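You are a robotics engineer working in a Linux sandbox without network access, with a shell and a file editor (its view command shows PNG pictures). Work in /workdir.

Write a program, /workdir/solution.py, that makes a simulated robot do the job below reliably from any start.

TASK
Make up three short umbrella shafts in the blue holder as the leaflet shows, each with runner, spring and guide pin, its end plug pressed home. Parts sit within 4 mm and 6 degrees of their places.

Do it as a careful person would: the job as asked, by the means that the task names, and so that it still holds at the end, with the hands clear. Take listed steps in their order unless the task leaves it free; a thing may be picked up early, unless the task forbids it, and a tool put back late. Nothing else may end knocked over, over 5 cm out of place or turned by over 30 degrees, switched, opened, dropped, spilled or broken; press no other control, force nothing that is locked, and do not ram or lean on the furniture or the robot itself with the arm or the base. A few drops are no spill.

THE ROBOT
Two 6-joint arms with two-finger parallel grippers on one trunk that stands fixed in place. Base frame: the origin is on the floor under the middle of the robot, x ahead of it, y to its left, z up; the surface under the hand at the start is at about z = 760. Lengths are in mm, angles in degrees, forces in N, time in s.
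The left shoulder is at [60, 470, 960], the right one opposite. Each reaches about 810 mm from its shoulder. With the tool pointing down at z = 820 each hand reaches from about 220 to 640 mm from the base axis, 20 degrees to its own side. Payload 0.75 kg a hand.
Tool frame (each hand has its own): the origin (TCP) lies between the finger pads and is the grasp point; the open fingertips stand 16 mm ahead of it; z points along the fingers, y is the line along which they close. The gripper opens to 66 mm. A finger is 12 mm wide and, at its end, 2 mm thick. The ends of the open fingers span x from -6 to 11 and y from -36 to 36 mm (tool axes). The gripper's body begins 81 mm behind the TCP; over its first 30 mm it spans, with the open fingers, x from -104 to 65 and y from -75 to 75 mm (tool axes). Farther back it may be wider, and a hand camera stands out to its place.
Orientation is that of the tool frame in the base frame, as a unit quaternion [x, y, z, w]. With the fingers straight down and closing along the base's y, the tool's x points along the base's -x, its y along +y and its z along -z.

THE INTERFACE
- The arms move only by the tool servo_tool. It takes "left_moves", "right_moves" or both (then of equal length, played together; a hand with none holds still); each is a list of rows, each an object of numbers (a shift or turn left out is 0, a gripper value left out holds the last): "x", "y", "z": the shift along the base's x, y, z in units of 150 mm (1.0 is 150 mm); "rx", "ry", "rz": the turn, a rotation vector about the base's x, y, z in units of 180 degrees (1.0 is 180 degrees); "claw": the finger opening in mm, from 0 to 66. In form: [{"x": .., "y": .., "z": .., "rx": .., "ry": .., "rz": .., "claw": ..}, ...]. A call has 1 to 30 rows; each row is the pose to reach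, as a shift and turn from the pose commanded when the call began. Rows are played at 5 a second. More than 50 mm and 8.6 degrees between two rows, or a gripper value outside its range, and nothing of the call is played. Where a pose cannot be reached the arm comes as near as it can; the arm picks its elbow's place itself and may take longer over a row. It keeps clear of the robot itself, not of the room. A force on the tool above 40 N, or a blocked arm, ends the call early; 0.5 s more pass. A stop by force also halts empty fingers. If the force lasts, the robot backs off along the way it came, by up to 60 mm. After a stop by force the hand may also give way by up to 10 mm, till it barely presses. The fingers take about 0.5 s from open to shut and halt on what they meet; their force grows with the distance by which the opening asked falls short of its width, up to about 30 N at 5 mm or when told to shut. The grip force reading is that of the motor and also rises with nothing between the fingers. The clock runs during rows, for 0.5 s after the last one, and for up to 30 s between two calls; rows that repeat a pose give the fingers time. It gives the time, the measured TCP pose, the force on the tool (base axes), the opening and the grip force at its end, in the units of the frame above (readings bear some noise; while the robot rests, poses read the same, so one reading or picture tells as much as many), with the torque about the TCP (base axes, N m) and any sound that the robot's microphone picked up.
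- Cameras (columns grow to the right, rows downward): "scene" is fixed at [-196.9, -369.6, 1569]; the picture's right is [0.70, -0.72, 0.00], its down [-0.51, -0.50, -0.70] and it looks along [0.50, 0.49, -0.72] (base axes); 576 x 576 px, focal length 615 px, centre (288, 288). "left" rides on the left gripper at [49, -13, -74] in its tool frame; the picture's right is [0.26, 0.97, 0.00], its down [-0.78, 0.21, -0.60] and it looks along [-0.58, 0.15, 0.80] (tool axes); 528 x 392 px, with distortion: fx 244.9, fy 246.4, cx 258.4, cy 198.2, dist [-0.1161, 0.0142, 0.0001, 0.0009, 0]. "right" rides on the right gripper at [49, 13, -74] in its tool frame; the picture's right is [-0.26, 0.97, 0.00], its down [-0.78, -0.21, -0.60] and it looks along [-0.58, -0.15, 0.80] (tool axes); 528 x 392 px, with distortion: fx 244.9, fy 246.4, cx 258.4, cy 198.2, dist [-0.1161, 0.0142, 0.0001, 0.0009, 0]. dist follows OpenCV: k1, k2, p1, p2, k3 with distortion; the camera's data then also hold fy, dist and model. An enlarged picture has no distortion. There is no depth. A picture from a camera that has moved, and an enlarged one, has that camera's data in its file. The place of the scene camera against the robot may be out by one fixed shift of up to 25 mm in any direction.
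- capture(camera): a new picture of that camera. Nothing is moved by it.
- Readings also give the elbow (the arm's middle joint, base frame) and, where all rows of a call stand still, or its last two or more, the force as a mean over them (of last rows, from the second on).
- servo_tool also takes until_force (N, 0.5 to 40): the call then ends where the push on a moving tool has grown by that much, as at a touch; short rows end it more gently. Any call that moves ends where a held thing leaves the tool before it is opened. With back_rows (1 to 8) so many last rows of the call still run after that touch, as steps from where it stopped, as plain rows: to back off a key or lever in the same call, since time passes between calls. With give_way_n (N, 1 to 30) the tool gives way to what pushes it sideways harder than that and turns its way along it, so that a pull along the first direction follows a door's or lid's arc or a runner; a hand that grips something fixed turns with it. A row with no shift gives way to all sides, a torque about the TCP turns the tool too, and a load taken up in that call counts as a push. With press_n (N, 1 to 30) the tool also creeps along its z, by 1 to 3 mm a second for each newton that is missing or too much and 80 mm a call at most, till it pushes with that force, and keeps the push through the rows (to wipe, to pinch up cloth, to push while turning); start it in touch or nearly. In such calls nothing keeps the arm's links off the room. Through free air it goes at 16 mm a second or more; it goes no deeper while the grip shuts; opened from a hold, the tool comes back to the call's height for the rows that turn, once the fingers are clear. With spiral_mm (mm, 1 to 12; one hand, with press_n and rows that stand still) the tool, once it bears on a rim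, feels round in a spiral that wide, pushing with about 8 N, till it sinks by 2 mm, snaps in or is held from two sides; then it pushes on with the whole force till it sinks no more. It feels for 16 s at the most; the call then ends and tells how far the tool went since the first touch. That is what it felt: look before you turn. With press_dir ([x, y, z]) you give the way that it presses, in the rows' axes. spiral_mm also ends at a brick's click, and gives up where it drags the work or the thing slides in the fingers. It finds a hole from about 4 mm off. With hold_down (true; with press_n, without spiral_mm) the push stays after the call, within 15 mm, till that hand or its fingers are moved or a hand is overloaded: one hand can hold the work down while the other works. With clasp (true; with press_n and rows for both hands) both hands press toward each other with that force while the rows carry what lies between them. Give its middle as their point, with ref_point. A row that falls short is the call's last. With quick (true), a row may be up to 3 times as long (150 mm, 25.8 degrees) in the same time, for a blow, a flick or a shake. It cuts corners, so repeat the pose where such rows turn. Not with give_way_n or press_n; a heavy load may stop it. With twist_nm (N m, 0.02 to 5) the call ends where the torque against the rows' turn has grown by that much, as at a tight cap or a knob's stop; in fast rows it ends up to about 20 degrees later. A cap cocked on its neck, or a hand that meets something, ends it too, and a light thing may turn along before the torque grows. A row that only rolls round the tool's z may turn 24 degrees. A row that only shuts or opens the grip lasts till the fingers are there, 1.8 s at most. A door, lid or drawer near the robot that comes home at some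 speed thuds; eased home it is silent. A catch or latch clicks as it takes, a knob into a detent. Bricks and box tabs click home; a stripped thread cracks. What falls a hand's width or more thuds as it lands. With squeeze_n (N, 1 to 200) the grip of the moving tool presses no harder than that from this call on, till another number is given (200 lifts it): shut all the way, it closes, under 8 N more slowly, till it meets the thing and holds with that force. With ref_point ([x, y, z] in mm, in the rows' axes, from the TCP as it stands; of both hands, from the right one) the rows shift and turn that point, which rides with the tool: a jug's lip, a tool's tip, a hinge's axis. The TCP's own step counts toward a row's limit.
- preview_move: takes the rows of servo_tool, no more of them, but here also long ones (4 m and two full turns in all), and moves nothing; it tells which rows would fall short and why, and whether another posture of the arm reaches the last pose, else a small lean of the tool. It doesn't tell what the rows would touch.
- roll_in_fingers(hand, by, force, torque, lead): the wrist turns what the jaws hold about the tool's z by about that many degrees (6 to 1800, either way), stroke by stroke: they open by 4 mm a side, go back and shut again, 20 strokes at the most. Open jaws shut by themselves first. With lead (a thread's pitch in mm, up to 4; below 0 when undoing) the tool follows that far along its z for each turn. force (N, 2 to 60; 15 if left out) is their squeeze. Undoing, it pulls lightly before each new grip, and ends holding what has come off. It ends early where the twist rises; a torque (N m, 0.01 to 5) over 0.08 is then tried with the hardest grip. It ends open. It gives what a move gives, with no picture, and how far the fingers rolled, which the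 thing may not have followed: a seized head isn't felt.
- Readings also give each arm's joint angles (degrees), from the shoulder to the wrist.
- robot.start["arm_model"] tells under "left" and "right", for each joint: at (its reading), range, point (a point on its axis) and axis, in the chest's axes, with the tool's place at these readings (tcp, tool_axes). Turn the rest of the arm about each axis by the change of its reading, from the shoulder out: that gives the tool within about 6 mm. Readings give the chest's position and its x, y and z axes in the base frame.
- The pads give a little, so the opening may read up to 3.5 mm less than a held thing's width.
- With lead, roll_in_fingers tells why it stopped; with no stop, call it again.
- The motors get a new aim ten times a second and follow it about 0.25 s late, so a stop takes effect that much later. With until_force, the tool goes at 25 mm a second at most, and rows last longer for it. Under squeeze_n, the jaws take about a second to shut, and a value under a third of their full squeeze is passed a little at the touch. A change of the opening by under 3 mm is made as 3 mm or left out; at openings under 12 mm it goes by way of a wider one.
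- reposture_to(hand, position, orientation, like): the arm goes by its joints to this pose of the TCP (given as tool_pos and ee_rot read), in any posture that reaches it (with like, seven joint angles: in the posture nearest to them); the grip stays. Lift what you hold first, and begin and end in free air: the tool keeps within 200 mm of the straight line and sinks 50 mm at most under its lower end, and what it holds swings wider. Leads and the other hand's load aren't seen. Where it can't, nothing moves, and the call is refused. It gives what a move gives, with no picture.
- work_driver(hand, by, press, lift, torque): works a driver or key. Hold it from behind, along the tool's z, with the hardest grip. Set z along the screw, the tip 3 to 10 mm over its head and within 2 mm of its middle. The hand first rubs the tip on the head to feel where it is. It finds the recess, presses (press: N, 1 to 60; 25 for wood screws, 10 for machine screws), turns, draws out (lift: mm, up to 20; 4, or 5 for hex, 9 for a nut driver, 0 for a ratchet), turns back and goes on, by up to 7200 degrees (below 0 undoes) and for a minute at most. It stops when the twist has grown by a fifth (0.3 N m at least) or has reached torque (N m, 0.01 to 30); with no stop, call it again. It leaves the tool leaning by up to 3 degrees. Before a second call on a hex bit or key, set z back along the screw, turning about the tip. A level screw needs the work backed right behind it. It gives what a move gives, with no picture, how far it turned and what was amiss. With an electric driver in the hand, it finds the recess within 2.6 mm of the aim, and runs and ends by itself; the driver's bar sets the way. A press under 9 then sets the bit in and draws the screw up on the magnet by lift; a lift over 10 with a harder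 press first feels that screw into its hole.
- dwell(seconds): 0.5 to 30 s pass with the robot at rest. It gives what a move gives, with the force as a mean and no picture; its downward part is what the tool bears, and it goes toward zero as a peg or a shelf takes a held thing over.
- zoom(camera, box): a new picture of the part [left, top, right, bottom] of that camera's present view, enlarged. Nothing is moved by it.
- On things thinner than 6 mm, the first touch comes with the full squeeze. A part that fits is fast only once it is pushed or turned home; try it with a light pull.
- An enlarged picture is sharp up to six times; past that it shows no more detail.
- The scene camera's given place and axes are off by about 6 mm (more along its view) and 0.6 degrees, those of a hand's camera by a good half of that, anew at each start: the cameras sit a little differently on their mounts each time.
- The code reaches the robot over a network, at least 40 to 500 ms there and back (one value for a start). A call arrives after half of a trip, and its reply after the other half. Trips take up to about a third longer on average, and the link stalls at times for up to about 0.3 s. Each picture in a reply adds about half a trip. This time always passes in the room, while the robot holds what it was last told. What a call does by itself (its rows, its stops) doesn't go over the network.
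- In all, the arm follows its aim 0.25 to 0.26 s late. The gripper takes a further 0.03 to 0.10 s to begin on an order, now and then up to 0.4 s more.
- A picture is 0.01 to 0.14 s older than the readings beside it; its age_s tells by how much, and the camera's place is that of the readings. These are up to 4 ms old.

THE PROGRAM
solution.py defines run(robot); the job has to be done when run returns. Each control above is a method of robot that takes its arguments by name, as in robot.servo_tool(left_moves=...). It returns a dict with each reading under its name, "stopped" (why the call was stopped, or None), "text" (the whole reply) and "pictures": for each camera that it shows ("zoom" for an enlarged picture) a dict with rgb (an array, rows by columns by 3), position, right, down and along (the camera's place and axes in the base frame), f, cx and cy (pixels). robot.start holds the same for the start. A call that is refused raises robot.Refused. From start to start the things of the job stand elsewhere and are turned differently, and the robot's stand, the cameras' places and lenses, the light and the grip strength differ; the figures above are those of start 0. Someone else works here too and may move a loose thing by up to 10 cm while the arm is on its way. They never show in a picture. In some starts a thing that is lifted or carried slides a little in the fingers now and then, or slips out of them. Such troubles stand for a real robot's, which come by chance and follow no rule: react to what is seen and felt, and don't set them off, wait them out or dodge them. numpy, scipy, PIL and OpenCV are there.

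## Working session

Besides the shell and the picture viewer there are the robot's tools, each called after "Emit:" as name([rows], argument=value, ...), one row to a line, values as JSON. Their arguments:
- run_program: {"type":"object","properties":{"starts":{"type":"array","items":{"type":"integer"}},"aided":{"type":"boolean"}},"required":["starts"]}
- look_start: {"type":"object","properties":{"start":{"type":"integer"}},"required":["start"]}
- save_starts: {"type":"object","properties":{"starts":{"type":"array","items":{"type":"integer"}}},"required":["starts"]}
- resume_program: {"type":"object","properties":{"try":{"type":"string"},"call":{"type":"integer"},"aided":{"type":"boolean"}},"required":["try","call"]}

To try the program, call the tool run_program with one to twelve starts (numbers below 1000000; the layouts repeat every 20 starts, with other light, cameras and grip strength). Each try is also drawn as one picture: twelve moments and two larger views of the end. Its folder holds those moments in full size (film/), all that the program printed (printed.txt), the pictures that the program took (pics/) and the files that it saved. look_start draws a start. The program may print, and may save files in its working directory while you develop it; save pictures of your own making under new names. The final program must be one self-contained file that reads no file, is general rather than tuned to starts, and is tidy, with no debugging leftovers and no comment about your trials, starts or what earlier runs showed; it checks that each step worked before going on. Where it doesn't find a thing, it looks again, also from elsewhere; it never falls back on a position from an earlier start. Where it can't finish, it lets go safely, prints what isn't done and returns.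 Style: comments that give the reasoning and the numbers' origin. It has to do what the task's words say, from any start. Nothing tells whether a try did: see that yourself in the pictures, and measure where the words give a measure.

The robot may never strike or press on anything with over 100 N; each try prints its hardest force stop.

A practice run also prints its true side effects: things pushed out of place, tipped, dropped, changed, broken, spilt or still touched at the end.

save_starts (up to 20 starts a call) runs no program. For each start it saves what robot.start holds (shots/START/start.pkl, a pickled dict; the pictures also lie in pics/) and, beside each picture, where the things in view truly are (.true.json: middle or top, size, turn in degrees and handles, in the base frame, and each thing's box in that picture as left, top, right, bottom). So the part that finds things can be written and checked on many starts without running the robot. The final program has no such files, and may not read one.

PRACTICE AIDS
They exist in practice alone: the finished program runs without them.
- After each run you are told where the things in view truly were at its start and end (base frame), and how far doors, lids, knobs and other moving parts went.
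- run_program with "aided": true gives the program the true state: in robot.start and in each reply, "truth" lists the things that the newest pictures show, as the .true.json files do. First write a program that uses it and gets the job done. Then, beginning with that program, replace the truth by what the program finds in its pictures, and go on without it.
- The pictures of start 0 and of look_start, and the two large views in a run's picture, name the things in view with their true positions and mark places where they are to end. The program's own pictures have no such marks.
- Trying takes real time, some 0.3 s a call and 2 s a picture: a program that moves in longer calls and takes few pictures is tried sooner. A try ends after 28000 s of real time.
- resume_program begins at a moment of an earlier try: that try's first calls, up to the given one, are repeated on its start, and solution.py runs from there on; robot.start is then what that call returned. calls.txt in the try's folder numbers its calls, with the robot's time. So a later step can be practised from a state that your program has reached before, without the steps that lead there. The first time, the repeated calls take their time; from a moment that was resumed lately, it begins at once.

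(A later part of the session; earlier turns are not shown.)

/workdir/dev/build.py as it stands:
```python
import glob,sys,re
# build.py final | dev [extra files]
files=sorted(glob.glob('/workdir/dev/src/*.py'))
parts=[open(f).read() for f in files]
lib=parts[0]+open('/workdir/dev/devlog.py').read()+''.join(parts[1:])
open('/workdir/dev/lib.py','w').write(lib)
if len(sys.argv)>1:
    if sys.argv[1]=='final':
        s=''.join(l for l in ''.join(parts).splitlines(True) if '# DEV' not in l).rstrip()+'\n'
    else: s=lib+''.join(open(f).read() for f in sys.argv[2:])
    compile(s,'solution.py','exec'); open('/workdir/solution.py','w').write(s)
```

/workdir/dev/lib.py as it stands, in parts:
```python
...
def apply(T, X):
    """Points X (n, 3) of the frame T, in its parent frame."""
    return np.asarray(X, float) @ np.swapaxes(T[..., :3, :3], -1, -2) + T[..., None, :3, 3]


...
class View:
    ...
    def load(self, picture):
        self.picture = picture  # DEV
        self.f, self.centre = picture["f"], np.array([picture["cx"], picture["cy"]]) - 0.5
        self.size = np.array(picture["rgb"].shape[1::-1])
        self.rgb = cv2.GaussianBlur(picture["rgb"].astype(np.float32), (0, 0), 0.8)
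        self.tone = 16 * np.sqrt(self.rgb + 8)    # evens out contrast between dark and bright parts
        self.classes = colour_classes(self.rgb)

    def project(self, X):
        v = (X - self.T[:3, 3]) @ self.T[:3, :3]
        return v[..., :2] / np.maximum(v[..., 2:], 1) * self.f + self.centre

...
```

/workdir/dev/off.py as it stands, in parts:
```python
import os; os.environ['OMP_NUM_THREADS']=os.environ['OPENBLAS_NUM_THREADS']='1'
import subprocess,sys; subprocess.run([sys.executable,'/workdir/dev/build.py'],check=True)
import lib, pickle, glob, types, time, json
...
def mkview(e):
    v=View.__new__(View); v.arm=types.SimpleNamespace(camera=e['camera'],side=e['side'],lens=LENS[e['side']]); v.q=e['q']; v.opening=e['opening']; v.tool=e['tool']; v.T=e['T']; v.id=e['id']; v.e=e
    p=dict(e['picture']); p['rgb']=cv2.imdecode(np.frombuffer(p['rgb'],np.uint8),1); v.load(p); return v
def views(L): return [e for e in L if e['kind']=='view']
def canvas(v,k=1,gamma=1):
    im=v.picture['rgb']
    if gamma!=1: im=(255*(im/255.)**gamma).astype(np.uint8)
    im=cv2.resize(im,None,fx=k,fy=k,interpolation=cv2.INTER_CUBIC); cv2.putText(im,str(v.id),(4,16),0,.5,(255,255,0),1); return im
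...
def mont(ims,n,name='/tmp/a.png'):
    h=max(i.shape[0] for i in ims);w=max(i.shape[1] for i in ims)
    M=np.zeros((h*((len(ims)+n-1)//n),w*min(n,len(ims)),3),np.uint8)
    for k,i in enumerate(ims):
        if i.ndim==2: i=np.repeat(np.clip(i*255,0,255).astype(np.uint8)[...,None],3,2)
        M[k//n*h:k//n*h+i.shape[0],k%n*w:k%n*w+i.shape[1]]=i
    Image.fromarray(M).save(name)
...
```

```bash
cd /workdir/runs; cat 019_start20/say.txt | cut -c1-150 | tail -n 190; cat 019_start20/printed.txt
```

```text
152 429s    led [0.2,0.0] -20.1 [-0.9,4.1,-0.3]
153 431s    led [0.4,-0.1] -26.2 [0.0,-4.1,-0.5]
163 452s present shaft 1 [-145.8,226.3,20.8] [-0.1,-1.0,0.0] 0.2 left
175 482s    v55 91/46 58/65 moved [0.2,-0.2,-2.4] [0.0,0.2] mouth [0.0,-0.0,-0.0] off [0.3,-0.4] 15.1
178 485s    v57 94/46 59/64 moved [0.1,-0.2,0.3] [-0.0,-0.0] mouth [-0.0,-0.0,0.0] off [-0.6,-1.2] 7.1
179 486s    settled True [-0.1,0.3] 2.4
180 488s    poked [-0.0,0.1] -5.8
182 489s    v59 90/47 67/76 moved [-0.1,0.4,-0.0] [-0.1,-0.1] mouth [-0.0,-0.0,0.0] off [-0.1,0.6] -5.9
183 491s    led [0.2,0.5] -22.1 [0.0,2.4,-0.9]
184 493s    led [0.6,0.0] -27.0 [-0.1,-0.9,0.1]
195 514s present shaft 2 [-72.8,221.5,20.1] [-0.1,-1.0,0.0] 0.6 left
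207 542s    v66 88/66 42/45 moved [8.8,0.7,-2.7] [-0.9,0.5] mouth [0.0,0.0,0.0] off [8.3,-1.0] 15.1
210 545s    v68 82/57 48/46 moved [0.4,0.4,-0.3] [0.2,-0.7] mouth [-0.0,-0.0,0.0] off [0.1,0.5] 3.7
216 552s    settled True [0.1,0.2] 2.1
217 554s    poked [0.6,-0.4] -6.1
219 556s    v70 84/59 52/49 moved [0.0,0.6,-0.1] [0.4,-0.1] mouth [-0.0,-0.0,0.0] off [0.6,0.1] -6.3
220 558s    led [0.7,0.2] -21.0 [-0.5,-0.5,0.2]
221 561s    led [2.5,-1.3] -21.2 [-3.1,2.4,5.2]
222 563s    led [2.6,-1.2] -21.2 [-1.2,0.6,5.0]
232 584s present runner 0 [-78.7,-106.1,16.5] [0.0,0.0,1.0] 0.1 right
245 623s    v77 80/77 80/65 moved [-0.2,-0.1,-2.8] [2.1,1.3] mouth [0.2,-0.1,0.0] off [0.4,1.2] 15.4
248 626s    v79 80/91 76/50 moved [-0.3,-0.1,-0.1] [0.0,-0.2] mouth [0.2,0.1,0.0] off [-0.4,-1.8] 5.2
249 628s    settled True [0.0,0.2] 4.4
250 629s    poked [-0.6,-0.6] -4.4
252 631s    v81 74/98 67/60 moved [0.4,0.3,0.2] [0.1,-0.1] mouth [-0.1,0.0,0.0] off [-0.2,-0.4] -4.2
253 633s    led [1.0,-0.5] -19.2 [5.4,4.0,0.0]
254 636s    led [-1.8,-0.0] -34.0 [-0.4,-0.6,-1.4]
255 638s    led [0.0,0.5] -49.0 [7.5,6.6,1.3]
256 641s    led [-0.4,-0.3] -64.8 [3.3,3.4,-1.0]
257 644s    led [-0.4,0.2] -79.9 [6.4,5.4,0.0]
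258 646s    led [0.2,0.6] -94.1 [3.7,2.2,-1.1]
259 649s    led [-0.9,-0.3] -101.5 [-2.0,-2.5,-0.1]
271 675s present runner 1 [-63.3,-11.8,16.1] [0.0,0.0,1.0] 0.1 right
282 700s    v88 89/75 71/80 moved [1.2,0.6,0.2] [0.6,-3.5] mouth [0.6,0.6,0.1] off [0.5,-2.0] 19.0
285 705s    v90 94/72 78/83 moved [-0.5,-0.2,0.4] [-0.5,0.6] mouth [-0.1,-0.1,-0.0] off [-0.5,0.5] 7.1
287 707s    settled True [0.2,0.1] 2.9
288 709s    poked [0.0,-0.7] -3.9
290 710s    v92 92/59 73/67 moved [-0.1,-0.2,0.0] [0.3,0.2] mouth [-0.0,-0.1,0.0] off [0.1,-0.7] -3.8
291 713s    led [-0.9,-1.3] -21.3 [-0.8,-0.9,-1.9]
292 715s    led [-0.0,-0.2] -37.0 [4.8,10.0,-0.1]
293 716s    led [-0.3,0.3] -52.6 [0.8,2.6,-1.2]
294 719s    led [0.3,-0.5] -67.3 [-1.5,-5.5,-1.3]
295 721s    led [-0.0,0.2] -81.6 [1.6,4.0,-1.6]
296 723s    led [-0.2,-0.2] -96.6 [-1.0,-0.7,-1.8]
297 724s    led [0.1,-0.8] -101.3 [-1.4,-3.2,-0.5]
311 754s present runner 2 [-64.3,68.1,16.6] [-0.0,-0.0,1.0] 0.2 left
323 781s    v99 91/80 71/58 moved [-0.0,-0.4,0.1] [-0.5,-1.3] mouth [0.5,0.1,-0.0] off [-1.2,0.2] 19.0
326 784s    v101 88/88 72/60 moved [0.4,0.1,0.1] [0.5,-0.6] mouth [0.1,0.2,-0.0] off [-0.4,-0.3] 5.9
327 785s    settled True [0.0,-0.2] 3.8
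328 787s    poked [-0.5,-1.4] -4.7
330 788s    v103 100/98 51/59 moved [-0.3,0.2,-0.1] [0.8,0.3] mouth [0.7,0.3,-0.0] off [-1.6,-1.1] -4.8
331 790s    led [-0.5,-1.5] -19.7 [2.0,-3.8,-0.8]
332 793s    led [-0.5,-1.2] -34.3 [0.7,-0.9,-1.4]
333 795s    led [-0.8,-0.5] -48.0 [-0.3,-0.7,-0.5]
334 798s    led [-1.1,-0.3] -63.9 [-2.3,2.8,-1.9]
335 800s    led [-0.7,-0.7] -78.2 [-0.7,-0.5,-0.4]
336 802s    led [-0.3,-0.7] -91.8 [1.7,-3.9,-1.1]
337 804s    led [-0.1,-0.2] -101.5 [0.5,-0.4,1.3]
347 830s present spring 0 [-92.9,-263.3,19.9] [-0.1,1.0,-0.0] 0.2 right
360 864s    v110 51/83 64/77 moved [-1.1,0.1,0.7] [0.0,0.2] mouth [-0.9,-0.1,-0.1] off [0.2,0.4] 18.7
363 867s    v112 34/84 54/72 moved [-0.2,-0.3,-0.4] [0.0,-0.1] mouth [0.5,0.3,-0.0] off [-1.0,-0.0] 3.9
365 870s    settled True [0.2,0.2] 3.2
366 871s    poked [-0.7,-0.9] -5.4
368 873s    v114 40/84 66/74 moved [0.4,-0.2,0.0] [0.2,-0.1] mouth [0.3,-0.2,-0.0] off [-0.6,-1.0] -5.4
369 876s    led [-1.1,0.6] -20.9 [-3.1,-7.1,-2.5]
370 879s    led [0.7,0.2] -37.3 [4.4,10.3,-0.1]
371 881s    led [0.2,0.6] -52.8 [-0.1,0.1,-1.3]
372 883s    led [1.2,0.4] -54.7 [1.2,3.6,1.5]
384 909s present spring 1 [-130.0,-266.6,19.9] [-0.1,1.0,-0.0] 0.2 right
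399 943s    v122 100/83 71/82 moved [-2.0,-0.2,0.2] [0.2,-0.1] mouth [-0.9,-0.1,0.1] off [-1.0,1.1] 19.8
402 947s    v124 73/73 72/71 moved [-0.2,-0.4,0.4] [-0.2,0.0] mouth [0.1,0.3,0.0] off [-0.6,-0.1] 5.3
416 962s    settled False [0.4,0.6] 3.0
417 963s    poked [-0.2,0.1] -10.3
419 965s    v126 74/73 66/88 moved [0.1,0.1,-0.0] [-0.1,0.0] mouth [0.1,0.3,0.0] off [-0.2,-0.2] -10.3
420 967s    led [0.9,-0.0] -26.1 [-0.3,0.6,-0.7]
421 969s    led [-0.3,0.9] -41.4 [2.5,6.8,0.0]
422 972s    led [2.1,0.0] -55.5 [3.8,6.5,0.5]
433 995s present spring 2 [-57.0,-260.1,19.4] [-0.1,1.0,-0.0] 0.6 right
445 1022s    v133 -/72 71/66 moved [-1.9,-1.5,1.0] [0.3,-0.0] mouth [-0.3,-2.3,-0.0] off [2.0,0.5] 20.1
448 1027s    v135 75/61 73/69 moved [0.6,0.2,-0.4] [-0.0,0.0] mouth [-0.9,1.2,0.1] off [1.2,-3.2] 6.7
462 1045s    settled False [0.3,-0.5] 2.4
463 1046s    poked [-0.1,-0.6] -4.6
465 1049s    v137 58/51 69/62 moved [0.3,0.0,-0.0] [-0.1,-0.2] mouth [0.4,0.7,0.2] off [-0.7,-1.0] -4.8
466 1051s    led [0.0,-0.5] -19.2 [1.8,1.9,-0.4]
467 1055s    led [0.1,-1.1] -32.0 [-2.5,-8.4,-2.0]
468 1057s    led [0.8,0.2] -46.3 [2.6,5.2,-0.6]
469 1059s    led [0.8,-0.3] -55.2 [0.3,0.1,1.9]
479 1083s present guide pin 0 [2.8,-213.5,31.0] [-0.0,-0.0,1.0] 0.0 right
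493 1118s    v144 49/66 82/98 moved [0.5,-0.2,-0.3] [0.3,0.4] mouth [0.5,0.5,-0.1] off [-0.1,-1.9] 16.8
496 1122s    v146 62/65 62/98 moved [0.0,-0.7,-0.8] [-0.2,-0.7] mouth [0.0,-0.3,-0.1] off [-0.3,-1.5] 5.4
499 1125s    settled True [0.2,-0.1] 1.7
500 1126s    poked [0.5,-0.2] -7.2
502 1128s    v148 57/60 78/99 moved [-0.1,0.8,-0.4] [0.2,0.1] mouth [0.2,0.5,-0.1] off [0.2,0.1] -7.5
503 1130s    led [-0.9,0.5] -20.9 [-3.0,-6.6,-2.7]
504 1135s    led [0.6,0.9] -37.5 [1.1,1.8,-0.7]
517 1159s present guide pin 1 [6.3,-258.9,31.4] [-0.0,0.0,1.0] 0.0 right
528 1184s    v156 83/74 95/91 moved [-0.6,-0.4,0.2] [-0.4,-0.4] mouth [0.3,-0.5,-0.0] off [1.7,0.6] 24.8
531 1188s    v158 86/74 91/91 moved [0.1,0.2,-0.3] [-0.2,0.1] mouth [0.4,-0.0,-0.1] off [-0.3,0.8] 4.9
540 1198s    settled True [-0.2,0.2] 4.0
541 1199s    poked [0.1,-0.6] -3.8
543 1201s    v160 86/69 94/97 moved [-0.2,-0.0,0.0] [-0.0,0.0] mouth [0.1,0.1,-0.1] off [-0.1,-0.7] -3.7
544 1203s    led [2.2,0.2] -17.0 [2.3,4.7,1.7]
545 1207s    led [5.6,2.2] -17.0 [1.9,1.8,7.6]
547 1211s    led [5.6,1.7] -16.8 [2.4,3.1,7.0]
549 1216s    led [6.2,1.0] -17.2 [-0.9,-2.7,5.9]
551 1220s    led [6.5,2.5] -17.2 [3.2,4.5,7.7]
553 1225s    led [-0.2,0.5] -30.6 [0.2,-0.2,-0.3]
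554 1229s    led [1.1,1.2] -36.8 [-1.3,-1.8,1.1]
566 1255s present guide pin 2 [-1.9,-169.2,31.1] [-0.0,0.0,1.0] 0.3 right
577 1276s    v168 83/66 96/85 moved [-2.0,-1.4,0.5] [-0.4,0.3] mouth [0.5,0.4,-0.0] off [-2.1,1.3] 19.7
580 1279s    v170 79/65 93/86 moved [0.7,0.8,-0.3] [-0.0,-0.0] mouth [-0.3,0.5,-0.0] off [2.3,0.0] 6.5
581 1281s    settled True [0.1,-0.2] 2.0
582 1282s    poked [-0.1,-1.4] -5.8
584 1283s    v172 81/53 95/90 moved [-0.3,0.0,0.2] [0.1,0.1] mouth [-0.2,-0.2,-0.0] off [0.1,-1.2] -5.5
585 1285s    led [0.3,-0.1] -22.0 [-0.4,-1.4,-1.6]
586 1288s    led [0.5,-0.1] -36.3 [0.9,2.8,-1.0]
595 1312s present end plug 0 [-131.5,-167.2,10.0] [0.3,-0.9,0.0] 0.8 right
610 1345s    v179 73/80 61/85 moved [-0.7,0.2,0.1] [0.4,-1.1] mouth [-0.6,-0.4,0.1] off [0.3,0.4] 17.8
613 1348s    v181 74/75 31/91 moved [-0.2,-0.5,-1.0] [0.0,0.2] mouth [-0.1,0.1,0.0] off [-0.4,0.6] 4.8
624 1359s    settled True [0.1,-0.0] 4.3
625 1360s    poked [0.0,0.1] -2.8
627 1361s    v183 65/93 74/99 moved [0.7,-0.3,0.6] [-0.9,0.7] mouth [0.9,0.2,0.2] off [-0.2,-0.3] -2.4
633 1368s    settled True [-0.3,-0.1] 3.9
634 1369s    poked [-0.2,-0.1] -3.1
636 1371s    v185 62/94 75/99 moved [0.1,0.1,0.4] [-0.2,0.2] mouth [-0.2,-0.4,-0.1] off [0.1,0.3] -2.6
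637 1373s    push 5 True [-0.1,-0.6] -7.2 [1.7,2.6,0.2] 16.5
639 1375s    v187 68/97 82/100 moved [-0.0,0.1,0.2] [-0.1,-0.5] mouth [0.6,-0.1,-0.0] off [-0.8,-0.3] -6.9
640 1378s    push 10 True [0.5,-0.3] -6.9 [-1.7,-3.3,5.6] 16.5
642 1379s    v189 59/97 84/100 moved [0.0,0.1,-0.3] [0.1,0.2] mouth [0.3,-0.0,-0.0] off [0.3,-0.2] -7.2
643 1382s    push 15 True [0.8,-0.3] -7.2 [-1.4,-4.0,9.3] 16.5
645 1384s    v191 73/97 79/100 moved [-0.3,0.1,-0.2] [0.2,0.1] mouth [0.6,-0.1,0.0] off [-0.1,-0.1] -7.4
646 1387s    push 20 True [0.9,-0.5] -7.7 [1.9,4.7,14.1] 16.5
648 1388s    v193 49/48 79/100 moved [0.2,0.1,0.3] [0.4,-0.1] mouth [0.8,0.1,-0.0] off [0.2,-0.3] -7.3
649 1391s    push 25 True [-0.2,-0.7] -8.1 [-0.1,1.0,15.0] 16.5
651 1392s    v195 69/96 82/100 moved [0.3,0.1,-0.2] [-0.1,0.0] mouth [-0.2,-0.6,0.0] off [0.4,0.1] -8.3
652 1395s    push 30 True [1.3,0.2] -8.6 [3.1,6.0,18.5] 16.5
654 1397s    v197 52/96 83/100 moved [-0.5,-0.4,0.1] [-0.3,0.7] mouth [1.1,0.1,-0.0] off [-0.2,-0.3] -8.4
655 1401s    push 35 True [1.2,-1.1] -9.0 [4.3,7.6,21.7] 16.5
657 1402s    v199 67/97 83/100 moved [-0.1,0.3,0.5] [0.2,1.1] mouth [1.7,-0.4,-0.1] off [-0.4,-0.3] -8.5
660 1406s    v201 62/93 89/100 moved [-0.1,-0.3,0.1] [0.1,0.0] mouth [-0.5,-0.8,0.0] off [-0.3,0.1] -8.2
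671 1431s present end plug 1 [-147.3,89.4,9.4] [0.9,-0.4,-0.0] 4.3 left
671 1441s   shift 1.1
679 1456s TROUBLE the fingers did not close on the end plug
683 1470s present end plug 1 [-146.7,89.2,9.3] [0.9,-0.4,-0.0] 4.3 left
683 1481s   shift 1.1
699 1517s present end plug 1 [-123.7,-121.3,9.3] [0.1,1.0,-0.0] 1.3 right
713 1548s    v214 67/86 79/93 moved [-0.5,0.5,-0.1] [0.6,-1.0] mouth [0.2,0.2,-0.1] off [-0.7,-0.3] 18.6
716 1551s    v216 66/80 78/97 moved [0.1,-0.1,-0.1] [-1.0,0.1] mouth [0.1,0.1,-0.1] off [0.1,-0.7] 7.0
730 1565s    settled False [-0.1,0.5] 1.6
731 1567s    poked [-0.3,1.1] -5.3
733 1568s    v218 45/90 80/97 moved [0.2,-0.3,-0.3] [0.7,0.1] mouth [-0.2,-0.0,0.1] off [0.2,0.9] -5.6
734 1571s    push 5 True [0.9,0.4] -7.1 [4.3,12.8,4.0] 16.3
736 1573s    v220 50/82 75/97 moved [-0.4,-0.3,-0.2] [0.5,-0.6] mouth [0.4,-0.3,0.1] off [0.1,0.2] -7.3
737 1576s    push 10 True [1.1,0.8] -7.3 [2.5,9.1,8.6] 16.3
739 1577s    v222 56/72 72/100 moved [-0.3,0.6,-0.1] [-0.5,0.5] mouth [0.5,0.4,0.1] off [0.4,0.9] -7.5
740 1580s    push 15 True [0.3,1.0] -7.6 [3.7,10.5,9.4] 16.3
742 1582s    v224 55/70 78/100 moved [0.2,-0.0,0.3] [-0.0,-0.3] mouth [0.3,-0.2,-0.0] off [0.2,1.1] -7.3
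743 1585s    push 20 True [0.0,0.6] -8.2 [0.3,0.0,12.4] 16.3
745 1586s    v226 8/91 76/100 moved [0.3,-0.1,-0.0] [0.1,0.9] mouth [0.1,-0.6,0.0] off [0.3,1.2] -8.2
746 1589s    push 25 True [-0.6,1.4] -8.4 [1.0,5.4,16.4] 16.3
748 1590s    v228 44/90 75/100 moved [0.2,-0.3,-0.1] [-0.2,-0.4] mouth [-0.1,0.9,-0.0] off [-0.2,0.2] -8.5
749 1593s    push 30 True [0.2,-0.1] -8.5 [-2.4,-7.4,17.1] 16.3
751 1594s    v230 6/90 71/100 moved [0.1,0.5,0.1] [0.2,0.4] mouth [-0.5,-1.2,0.0] off [0.8,1.5] -8.3
752 1597s    push 35 True [1.1,2.0] -8.4 [3.9,7.6,23.2] 16.3
754 1598s    v232 55/90 74/100 moved [-0.3,-0.0,0.1] [-0.7,0.4] mouth [0.0,0.8,-0.0] off [0.8,1.3] -8.4
757 1601s    v234 61/86 78/100 moved [0.0,-0.4,0.1] [0.4,0.3] mouth [0.0,0.1,0.0] off [0.5,0.9] -7.8
767 1620s present end plug 2 [-105.5,-25.1,8.9] [0.1,1.0,-0.0] 4.2 left
767 1631s   shift 1.9
785 1665s present end plug 2 [-132.1,-136.7,9.8] [0.3,0.9,-0.0] 0.6 left
800 1696s    v244 84/79 80/90 moved [1.5,-0.5,0.3] [-0.6,-1.5] mouth [0.0,-0.6,-0.0] off [1.1,-1.3] 19.4
803 1698s    v246 73/78 52/88 moved [-0.2,0.1,-0.1] [0.3,0.1] mouth [0.3,-0.1,0.0] off [-1.6,0.9] 5.8
817 1712s    settled False [0.2,0.2] 4.1
818 1713s    poked [0.0,0.2] -4.1
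820 1714s    v248 91/79 39/99 moved [-0.1,0.6,-0.4] [0.3,0.1] mouth [0.1,0.3,0.0] off [0.1,0.5] -4.5
822 1716s    v250 94/85 47/99 moved [-0.1,0.2,0.1] [0.4,0.2] mouth [0.1,-0.0,-0.0] off [0.3,0.7] -4.4
823 1719s    push 5 True [0.8,2.0] -7.3 [-0.2,-2.3,1.3] 16.2
825 1721s    v252 100/93 33/98 moved [0.4,-0.5,0.1] [-0.6,-0.5] mouth [-0.2,1.0,0.0] off [-0.1,0.8] -7.2
826 1723s    push 10 True [0.7,1.2] -7.4 [-1.7,0.5,5.8] 16.2
828 1725s    v254 100/91 59/99 moved [0.1,0.1,0.1] [-0.2,-0.1] mouth [-0.0,1.1,-0.0] off [-0.0,0.6] -7.3
829 1727s    push 15 True [0.1,-0.3] -7.4 [-0.2,-0.1,11.2] 16.2
831 1729s    v256 100/98 61/98 moved [-0.1,0.1,-0.1] [0.2,-0.1] mouth [0.6,-0.3,0.0] off [0.1,0.6] -7.5
832 1731s    push 20 True [0.6,-0.3] -8.6 [2.0,-3.4,12.6] 16.2
834 1732s    v258 100/99 61/99 moved [0.1,-0.1,0.0] [-0.1,0.1] mouth [0.9,-0.0,-0.0] off [0.1,0.3] -8.6
835 1735s    push 25 True [0.3,-0.3] -8.8 [0.2,0.8,16.2] 16.2
837 1736s    v260 100/99 57/99 moved [0.1,0.2,0.1] [-0.1,0.1] mouth [0.8,0.2,-0.0] off [-0.0,0.3] -8.7
838 1739s    push 30 True [0.5,0.9] -8.7 [-1.0,2.5,18.5] 16.2
840 1740s    v262 100/99 59/99 moved [0.1,0.0,-0.0] [-0.2,-0.0] mouth [-0.0,0.7,-0.0] off [0.0,0.4] -8.7
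841 1743s    push 35 True [0.8,-0.6] -8.8 [0.0,0.0,22.7] 16.2
843 1744s    v264 100/99 56/99 moved [-0.1,-0.1,0.0] [0.2,0.1] mouth [1.1,-0.1,-0.0] off [0.0,0.3] -8.8
846 1747s    v266 100/98 57/99 moved [0.1,0.1,-0.1] [0.0,0.1] mouth [0.1,-0.1,-0.0] off [0.0,0.3] -8.3
Trying again: the fingers did not close on the end plug.
Trying again: the fingers did not close on the end plug.
SOUND 649 heard: snap
Trying again: the fingers did not close on the end plug.
SOUND 743 heard: snap
SOUND 832 heard: snap
```

```bash
cd /workdir/runs; grep -n -B14 -A6 TROUBLE 019_start28/say.txt | cut -c1-140 | head -70; echo; for r in 21 23 24 25 28 30 31; do echo == $r; grep -A12 'present runner' 019_start$r/say.txt | grep -E 'poked|led' | awk '{printf "%s%s ", $4, $5} END{print ""}'; done
```

```text
58-337 775s    led [3.4,-3.8] -23.9 [0.6,-2.5,6.9]
59-339 781s    led [2.0,-2.2] -28.8 [1.0,0.2,2.9]
60-341 785s    led [4.3,-3.0] -29.1 [1.2,-3.3,6.5]
61-343 791s    led [5.1,-2.6] -29.8 [1.1,-0.6,5.5]
62-345 796s    led [5.1,-3.2] -29.7 [1.4,-1.3,8.6]
63-347 802s    led [3.1,-2.7] -30.2 [-1.1,2.3,8.5]
64-349 807s    led [0.3,0.0] -42.4 [-0.7,0.4,0.1]
65-350 810s    led [1.0,-1.6] -50.2 [-0.7,2.6,3.1]
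66-351 813s    led [2.9,-2.3] -55.2 [0.0,-0.3,6.0]
67-353 818s    led [2.5,-1.6] -64.0 [1.3,-2.2,2.8]
68-354 821s    led [0.0,-0.3] -78.2 [1.9,-4.8,-1.7]
69-355 823s    led [0.1,-0.2] -91.9 [-0.1,-1.1,0.8]
70-356 826s    led [1.8,-1.6] -92.4 [-3.5,5.4,8.0]
71-358 830s    led [1.7,-1.2] -92.6 [-1.3,2.9,7.4]
72:360 842s TROUBLE the runner sticks
73-372 878s present runner 2 [-80.3,42.6,16.1] [0.0,0.0,1.0] 0.2 left
74-384 904s    v104 0/6 65/64 moved [0.0,0.7,-1.0] [-0.8,-2.9] mouth [-2.0,1.1,0.1] off [2.0,-0.1] 16.4
75-387 908s    v106 0/7 72/64 moved [0.5,-0.4,0.3] [0.8,-0.4] mouth [-0.9,0.1,0.1] off [1.2,0.5] 5.7
76-390 911s    v108 0/12 70/68 moved [0.3,0.0,-0.1] [-0.1,-0.3] mouth [-1.1,-0.2,0.1] off [2.4,0.7] 6.3
77-393 915s    v110 0/16 71/54 moved [0.3,0.0,0.1] [0.1,-0.5] mouth [-1.0,-0.2,0.1] off [1.0,0.4] 6.1
78:394 917s TROUBLE no room for the right hand's camera
79-407 946s present runner 2 [-80.3,72.1,15.9] [0.0,0.0,1.0] 0.1 left
80-420 971s    v115 1/15 69/59 moved [1.2,0.7,-0.1] [0.8,-2.6] mouth [-0.3,-1.5,-0.1] off [1.4,2.9] 18.4
81-423 975s    v117 9/18 75/69 moved [-0.5,-0.0,-0.2] [0.1,0.8] mouth [3.4,-0.5,0.0] off [-4.0,0.1] 6.5
82-426 979s    v119 0/18 82/72 moved [0.3,-0.2,0.3] [-0.4,-0.0] mouth [0.3,0.6,-0.1] off [0.0,0.8] 6.3
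83-429 983s    v121 8/21 78/73 moved [-0.2,0.2,-0.5] [0.3,0.0] mouth [2.4,-0.0,0.1] off [-1.8,-0.7] 6.8
84:430 985s TROUBLE no room for the right hand's camera
85-443 1015s present runner 2 [-80.9,40.1,16.6] [0.0,-0.0,1.0] 0.2 left
86-455 1045s    v126 0/20 66/66 moved [-0.5,0.7,-2.6] [0.4,-1.6] mouth [1.8,-4.0,-0.2] off [-4.0,4.9] 16.9
87-458 1050s    v128 0/19 61/64 moved [0.1,-0.3,-0.1] [-0.1,0.1] mouth [0.2,-0.7,-0.1] off [-1.5,1.5] 6.1
88-461 1053s    v130 10/17 63/64 moved [0.5,-0.2,-0.5] [-0.3,-1.6] mouth [0.5,-0.6,0.1] off [-0.2,-0.6] 5.6
89-464 1057s    v132 0/16 68/61 moved [-0.6,0.1,0.3] [0.4,2.0] mouth [-0.2,-0.3,0.0] off [-1.4,0.9] 6.5
90:465 1059s TROUBLE no room for the right hand's camera
91-477 1090s present runner 2 [-76.2,83.3,16.5] [0.0,0.0,1.0] 0.2 left
92-488 1110s    v137 0/2 62/73 moved [-0.2,0.5,-0.1] [-0.7,-1.0] mouth [1.4,0.7,-0.0] off [-2.6,1.3] 17.9
93-491 1115s    v139 0/6 72/70 moved [0.5,-0.3,-0.1] [0.5,-0.5] mouth [0.2,0.9,0.1] off [0.4,-1.3] 6.4
94-494 1118s    v141 0/2 70/70 moved [0.1,-0.2,-0.2] [-0.3,0.0] mouth [1.0,1.8,0.1] off [0.4,-3.5] 6.4
95-497 1121s    v143 2/0 73/73 moved [-0.0,0.3,-0.0] [0.1,-0.1] mouth [0.5,3.1,0.1] off [-1.5,-3.0] 5.2
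96:498 1124s TROUBLE no room for the right hand's camera
97-511 1151s present runner 2 [-76.5,76.1,16.0] [0.0,-0.0,1.0] 0.2 left
98-523 1180s    v148 0/1 62/64 moved [-0.8,0.6,0.4] [0.7,-1.7] mouth [-2.3,-1.5,0.1] off [2.5,2.2] 17.6
99-526 1185s    v150 8/16 65/71 moved [0.9,-0.0,-1.4] [-0.2,-0.4] mouth [-0.1,2.0,0.2] off [0.4,-0.7] 4.0
100-529 1188s    v152 0/9 67/66 moved [-0.3,0.1,0.1] [0.5,1.3] mouth [-2.3,2.6,0.2] off [0.7,-3.0] 5.6
101-532 1192s    v154 0/2 69/66 moved [-0.1,0.3,0.5] [0.2,0.1] mouth [-0.3,0.1,0.0] off [-0.4,-0.1] 6.3
102:533 1194s TROUBLE no room for the right hand's camera
103-545 1222s present runner 2 [-81.8,54.7,16.3] [0.0,0.0,1.0] 0.2 left
104-555 1242s    v159 0/0 63/82 moved [0.2,0.8,-0.0] [0.8,-0.5] mouth [-0.0,0.0,-0.0] off [-0.9,0.5] 18.1
105-558 1246s    v161 0/5 64/75 moved [-0.1,-0.4,-0.7] [-0.6,-0.7] mouth [2.8,1.8,0.1] off [-3.4,1.6] 4.6
106-561 1249s    v163 0/3 75/70 moved [0.3,0.1,0.5] [-0.0,-0.2] mouth [0.8,-0.1,-0.0] off [0.3,1.3] 7.1
107-564 1253s    v165 0/18 71/73 moved [-0.1,-0.4,-0.6] [0.0,0.1] mouth [-0.9,3.9,0.1] off [-0.6,-5.0] 5.1
108:565 1255s TROUBLE no room for the right hand's camera
109-576 1283s present runner 2 [-79.4,87.6,16.2] [0.0,0.0,1.0] 0.2 left
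110-587 1304s    v170 0/2 69/74 moved [0.2,1.2,-0.1] [-0.6,-2.9] mouth [0.8,0.1,-0.0] off [0.1,1.2] 17.8
111-590 1308s    v172 0/23 68/65 moved [-0.2,-0.8,-0.5] [1.3,1.3] mouth [-0.8,2.5,0.2] off [-2.1,-2.3] 4.0
112-593 1311s    v174 0/2 70/72 moved [0.2,0.7,0.4] [-1.1,-0.8] mouth [0.5,0.0,-0.0] off [0.6,-1.3] 7.4
113-596 1315s    v176 0/20 68/65 moved [0.4,-0.7,-0.8] [0.8,-0.1] mouth [-1.8,3.6,0.2] off [-2.9,-3.9] 4.3
114:597 1317s TROUBLE no room for the right hand's camera
115-597 1317s Traceback (most recent call last):
116-  File "solution.py", line 1847, in run
117-    job.persist(job.fit, shape, k)
118-    ~~~~~~~~~~~^^^^^^^^^^^^^^^^^^^
119-  File "solution.py", line 1831, in persist
120-    return step(*arguments)

== 21
False[0.1,-0.4] [-0.4,-0.6]-2.9 True[-0.1,-0.3] [-0.1,0.1]-6.3 [0.2,-1.2]-20.5 [-0.2,-0.5]-33.8 [0.3,-0.3]-48.8 [-0.3,0.1]-64.2 [-0.1,0.1]-78.7 [-0.2,1.0]-94.2 [-0.5,-0.9]-100.8 True[-0.1,0.1] [-0.4,-1.1]-7.5 [-0.1,-0.6]-24.1 [-0.1,0.4]-39.3 [0.3,-1.6]-55.9 [-0.6,-0.3]-72.1 [-0.5,-1.0]-86.7 [-0.4,0.4]-101.6 True[-0.2,0.2] [-0.1,0.2]-5.2 [0.5,-0.2]-19.5 [0.9,-0.5]-34.0 [0.1,-1.3]-49.2 [0.5,-0.2]-64.4 [-0.7,-0.5]-80.1 [0.7,-0.1]-95.6 [0.3,0.0]-101.1 
== 23
True[0.2,0.2] [-0.9,0.4]-7.3 [2.2,2.5]-15.2 [3.2,2.9]-16.3 [0.5,1.5]-24.8 [3.0,3.4]-25.4 [1.8,3.4]-26.0 [1.8,4.2]-26.1 [-0.8,-0.3]-36.5 True[-0.2,-0.1] [-0.3,-1.7]-4.2 [-1.2,-0.7]-20.3 [2.8,3.1]-23.4 [1.4,4.5]-23.4 [0.6,-1.4]-35.8 [-0.7,0.0]-50.7 [0.0,-0.1]-65.2 [-0.1,-0.2]-79.8 True[-0.2,-0.1] [-0.4,-0.1]-5.3 [0.3,-0.3]-21.7 [0.7,-0.7]-38.9 [0.2,-0.8]-54.2 [-0.8,-0.3]-69.5 [-1.3,0.0]-85.2 [-0.9,-0.2]-99.7 
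== 24
True[-0.2,0.2] [0.7,0.5]-4.4 [-0.3,0.9]-19.7 [0.5,0.2]-37.3 [0.5,-1.6]-51.1 [0.2,0.2]-65.7 [0.5,0.7]-82.4 [0.7,0.7]-97.3 [0.1,-0.6]-101.0 False[0.3,-0.6] [-0.2,-1.1]-3.6 [-0.6,1.4]-20.6 [-0.5,1.0]-36.3 [0.8,0.3]-50.6 [-0.8,0.1]-67.2 [0.8,0.4]-81.4 [0.6,-0.4]-93.7 [0.7,-0.9]-100.9 True[0.1,-0.2] [-1.0,-0.2]-5.1 [1.3,-0.4]-18.5 [-0.4,-0.4]-32.4 [0.2,-0.8]-47.8 [-0.8,0.3]-62.8 [-0.1,-0.5]-76.9 [0.6,-1.5]-90.7 [1.4,-1.2]-101.0 
== 25
True[-0.1,-0.2] [-0.4,-1.5]-3.4 [0.9,-0.4]-18.8 [-0.8,0.5]-33.2 [-0.7,-0.9]-50.4 [-0.9,-0.5]-65.9 [-0.1,-0.4]-81.5 [-0.6,-1.1]-95.9 [-0.1,0.7]-100.4 True[-0.1,0.1] [-0.4,-0.1]-4.4 [-0.0,-0.5]-16.3 [-1.2,0.7]-31.2 [-0.6,-0.1]-46.4 [-0.8,-0.3]-59.9 [0.1,0.6]-75.7 [-0.4,-0.1]-91.0 True[-0.0,0.2] [-0.1,0.4]-4.4 [1.5,0.1]-20.4 [2.8,-2.8]-23.2 [3.2,-3.3]-24.0 [3.4,-3.4]-23.6 [2.5,-2.2]-23.9 [2.2,-2.9]-23.7 [3.4,-3.6]-23.8 True[-0.2,-0.2] [0.3,-0.0]-6.2 [0.1,-0.6]-21.3 [3.7,-2.9]-23.9 [2.3,-3.9]-24.0 [3.6,-3.4]-24.1 [4.4,-3.8]-24.3 [4.9,-2.7]-24.3 [0.0,0.8]-36.8 
== 28
False[0.3,-0.7] [0.1,-1.2]-9.2 [-0.1,-1.0]-27.0 [-0.1,-0.4]-44.2 [-0.8,-0.4]-63.7 [-0.0,0.0]-79.5 [0.7,-0.1]-96.4 [1.0,0.2]-101.3 True[-0.3,0.0] [-0.9,-0.4]-7.3 [-0.6,-1.0]-22.0 [-0.1,0.3]-35.5 [-0.7,-0.1]-50.9 [-0.0,0.3]-67.2 [-1.2,-1.0]-83.8 [-0.2,-0.2]-99.7 False[0.2,-0.4] [0.3,0.0]-5.8 [-0.2,0.3]-21.0 [3.4,-3.8]-23.9 [2.0,-2.2]-28.8 [4.3,-3.0]-29.1 [5.1,-2.6]-29.8 [5.1,-3.2]-29.7 [3.1,-2.7]-30.2 
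== 30
True[0.2,-0.3] [-0.0,-0.0]-6.4 [-0.2,-0.0]-21.4 [-0.0,-0.1]-26.0 False[0.0,-0.5] [-0.2,-0.0]-3.8 [0.8,-0.3]-16.9 [1.2,-1.2]-23.5 [2.4,-2.3]-23.7 [1.1,-2.5]-23.5 [4.1,-2.3]-23.4 [0.7,-0.4]-36.3 [0.8,0.6]-50.7 True[0.1,0.1] [0.1,1.3]-4.6 [0.0,0.1]-19.7 [-0.8,-0.1]-35.3 [0.2,1.0]-49.9 [0.5,0.6]-64.8 [0.2,-0.1]-78.9 [0.2,1.0]-93.7 [0.2,0.5]-101.2 True[0.1,-0.0] [-0.6,-0.0]-6.3 [0.3,-0.2]-22.0 [-1.5,-0.4]-37.3 [0.7,0.3]-51.8 [-0.0,-0.2]-66.6 [1.3,0.5]-80.8 [-0.1,0.5]-96.1 [-0.3,-0.5]-102.2 
== 31
False[-0.5,-0.2] [-1.0,-0.1]-7.1 False[-0.2,-0.4] [-0.6,-0.4]-5.5 [-0.3,-0.7]-22.8 [-1.2,0.0]-37.5 [-0.1,0.3]-52.2 [-0.0,0.1]-66.7 [-0.9,-1.3]-83.1 [-0.2,-0.2]-98.7 [0.4,0.6]-101.1 True[0.1,0.0] [-0.1,0.2]-5.7 [-0.2,0.0]-19.6 [-0.7,0.0]-35.5 [0.3,-0.1]-51.0 [-1.0,-1.0]-66.3 [-0.6,-1.2]-80.0 [0.1,-0.3]-94.8 [-0.5,-0.3]-101.6 True[-0.2,0.1] [-0.1,1.1]-6.9 [-0.3,-0.0]-22.5 [3.4,-4.1]-24.2 [3.2,-3.2]-24.1 [2.1,-3.3]-24.4 [2.9,-3.0]-24.7 [2.6,-3.9]-24.6 [1.3,-4.5]-24.0 
```

```bash
cd /workdir; ls; ls start0 start0/pics; python3 - <<'E'
import pickle
f=open('/workdir/runs/019_start20/log.pkl','rb')
n=0
while True:
    try: e=pickle.load(f)
    except EOFError: break
    if e['kind']=='move' and 'snap' in e['reply']['text']:
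        print({k:v for k,v in e['reply'].items() if k not in('pictures','truth')}); break
E
```

```text
dev
mont.py
pics
runs
shots
solution.py
start0
start0:
pics

start0/pics:
000_left.json
000_left.png
000_right.json
000_right.png
000_scene.json
000_scene.png
{'stopped': None, 'text': "t: 1533.4\nleft_tool_pos: [443.8, 34.3, 991.6]\nleft_ee_rot: [0.92, 0.073, -0.189, 0.336]\nleft_force: [2.6, -2.2, 0.7]\nleft_torque: [-0.02, -0.16, 0.1]\nleft_opening: 42.1\nleft_finger_force: 0.0\nleft_joint angles: [34.7, 40.4, 0.0, 53.0, 45.3, 80.7, -141.7]\nleft_elbow: [257.1, 334.1, 1149.9]\nright_tool_pos: [414.3, -41.3, 934.5]\nright_ee_rot: [0.193, 0.879, -0.117, 0.421]\nright_force: [-0.1, 1.0, 15.0]\nright_torque: [-0.17, -0.14, -0.08]\nright_opening: 16.5\nright_finger_force: 32.1\nright_joint angles: [66.8, 45.2, 0.0, 58.5, -51.8, 85.1, 100.4]\nright_elbow: [161.1, -236.1, 1129.0]\nright joints allow a turn about the tool's z of: [70.0, -270.0]\nchest position: [-0.2, -0.2, 960.0]\nchest axes: [[1.0, 0.0, 0.0002], [0.0, 1.0, 0.0], [-0.0002, 0.0, 1.0]]\nheard: snap", 't': 1533.4, 'left_tool_pos': [443.8, 34.3, 991.6], 'left_ee_rot': [0.92, 0.073, -0.189, 0.336], 'left_force': [2.6, -2.2, 0.7], 'left_torque': [-0.02, -0.16, 0.1], 'left_opening': 42.1, 'left_finger_force': 0.0, 'left_joint angles': [34.7, 40.4, 0.0, 53.0, 45.3, 80.7, -141.7], 'left_elbow': [257.1, 334.1, 1149.9], 'right_tool_pos': [414.3, -41.3, 934.5], 'right_ee_rot': [0.193, 0.879, -0.117, 0.421], 'right_force': [-0.1, 1.0, 15.0], 'right_torque': [-0.17, -0.14, -0.08], 'right_opening': 16.5, 'right_finger_force': 32.1, 'right_joint angles': [66.8, 45.2, 0.0, 58.5, -51.8, 85.1, 100.4], 'right_elbow': [161.1, -236.1, 1129.0], "right joints allow a turn about the tool's z of": [70.0, -270.0], 'chest position':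 [-0.2, -0.2, 960.0], 'chest axes': [[1.0, 0.0, 0.0002], [0.0, 1.0, 0.0], [-0.0002, 0.0, 1.0]], 'heard': 'snap'}
```

```bash
cd /workdir/dev; cat > /tmp/p.py <<'E'
import sys; sys.path.insert(0,'/workdir/dev')
from off import *
ims=[]
for r in ('19_20','19_23','19_25'):
    L=load(r); V={x['id']:x for x in views(L)}
    for e in L:
        if e['kind']=='tag' and e['tag'].startswith('peek'):
            v=mkview(V[e['view']]); im=canvas(v,1,.5); u=v.project(apply(e['T'],[[0,0,150]]))[0].astype(int); u=np.clip(u,80,v.size-80)
            c=im[u[1]-80:u[1]+80,u[0]-80:u[0]+80].copy(); cv2.putText(c,e['tag'][5:],(2,12),0,.45,(255,255,0),1); ims.append(c)
mont(ims,7)
E
python3 /tmp/p.py
```

```text
(no output)
```

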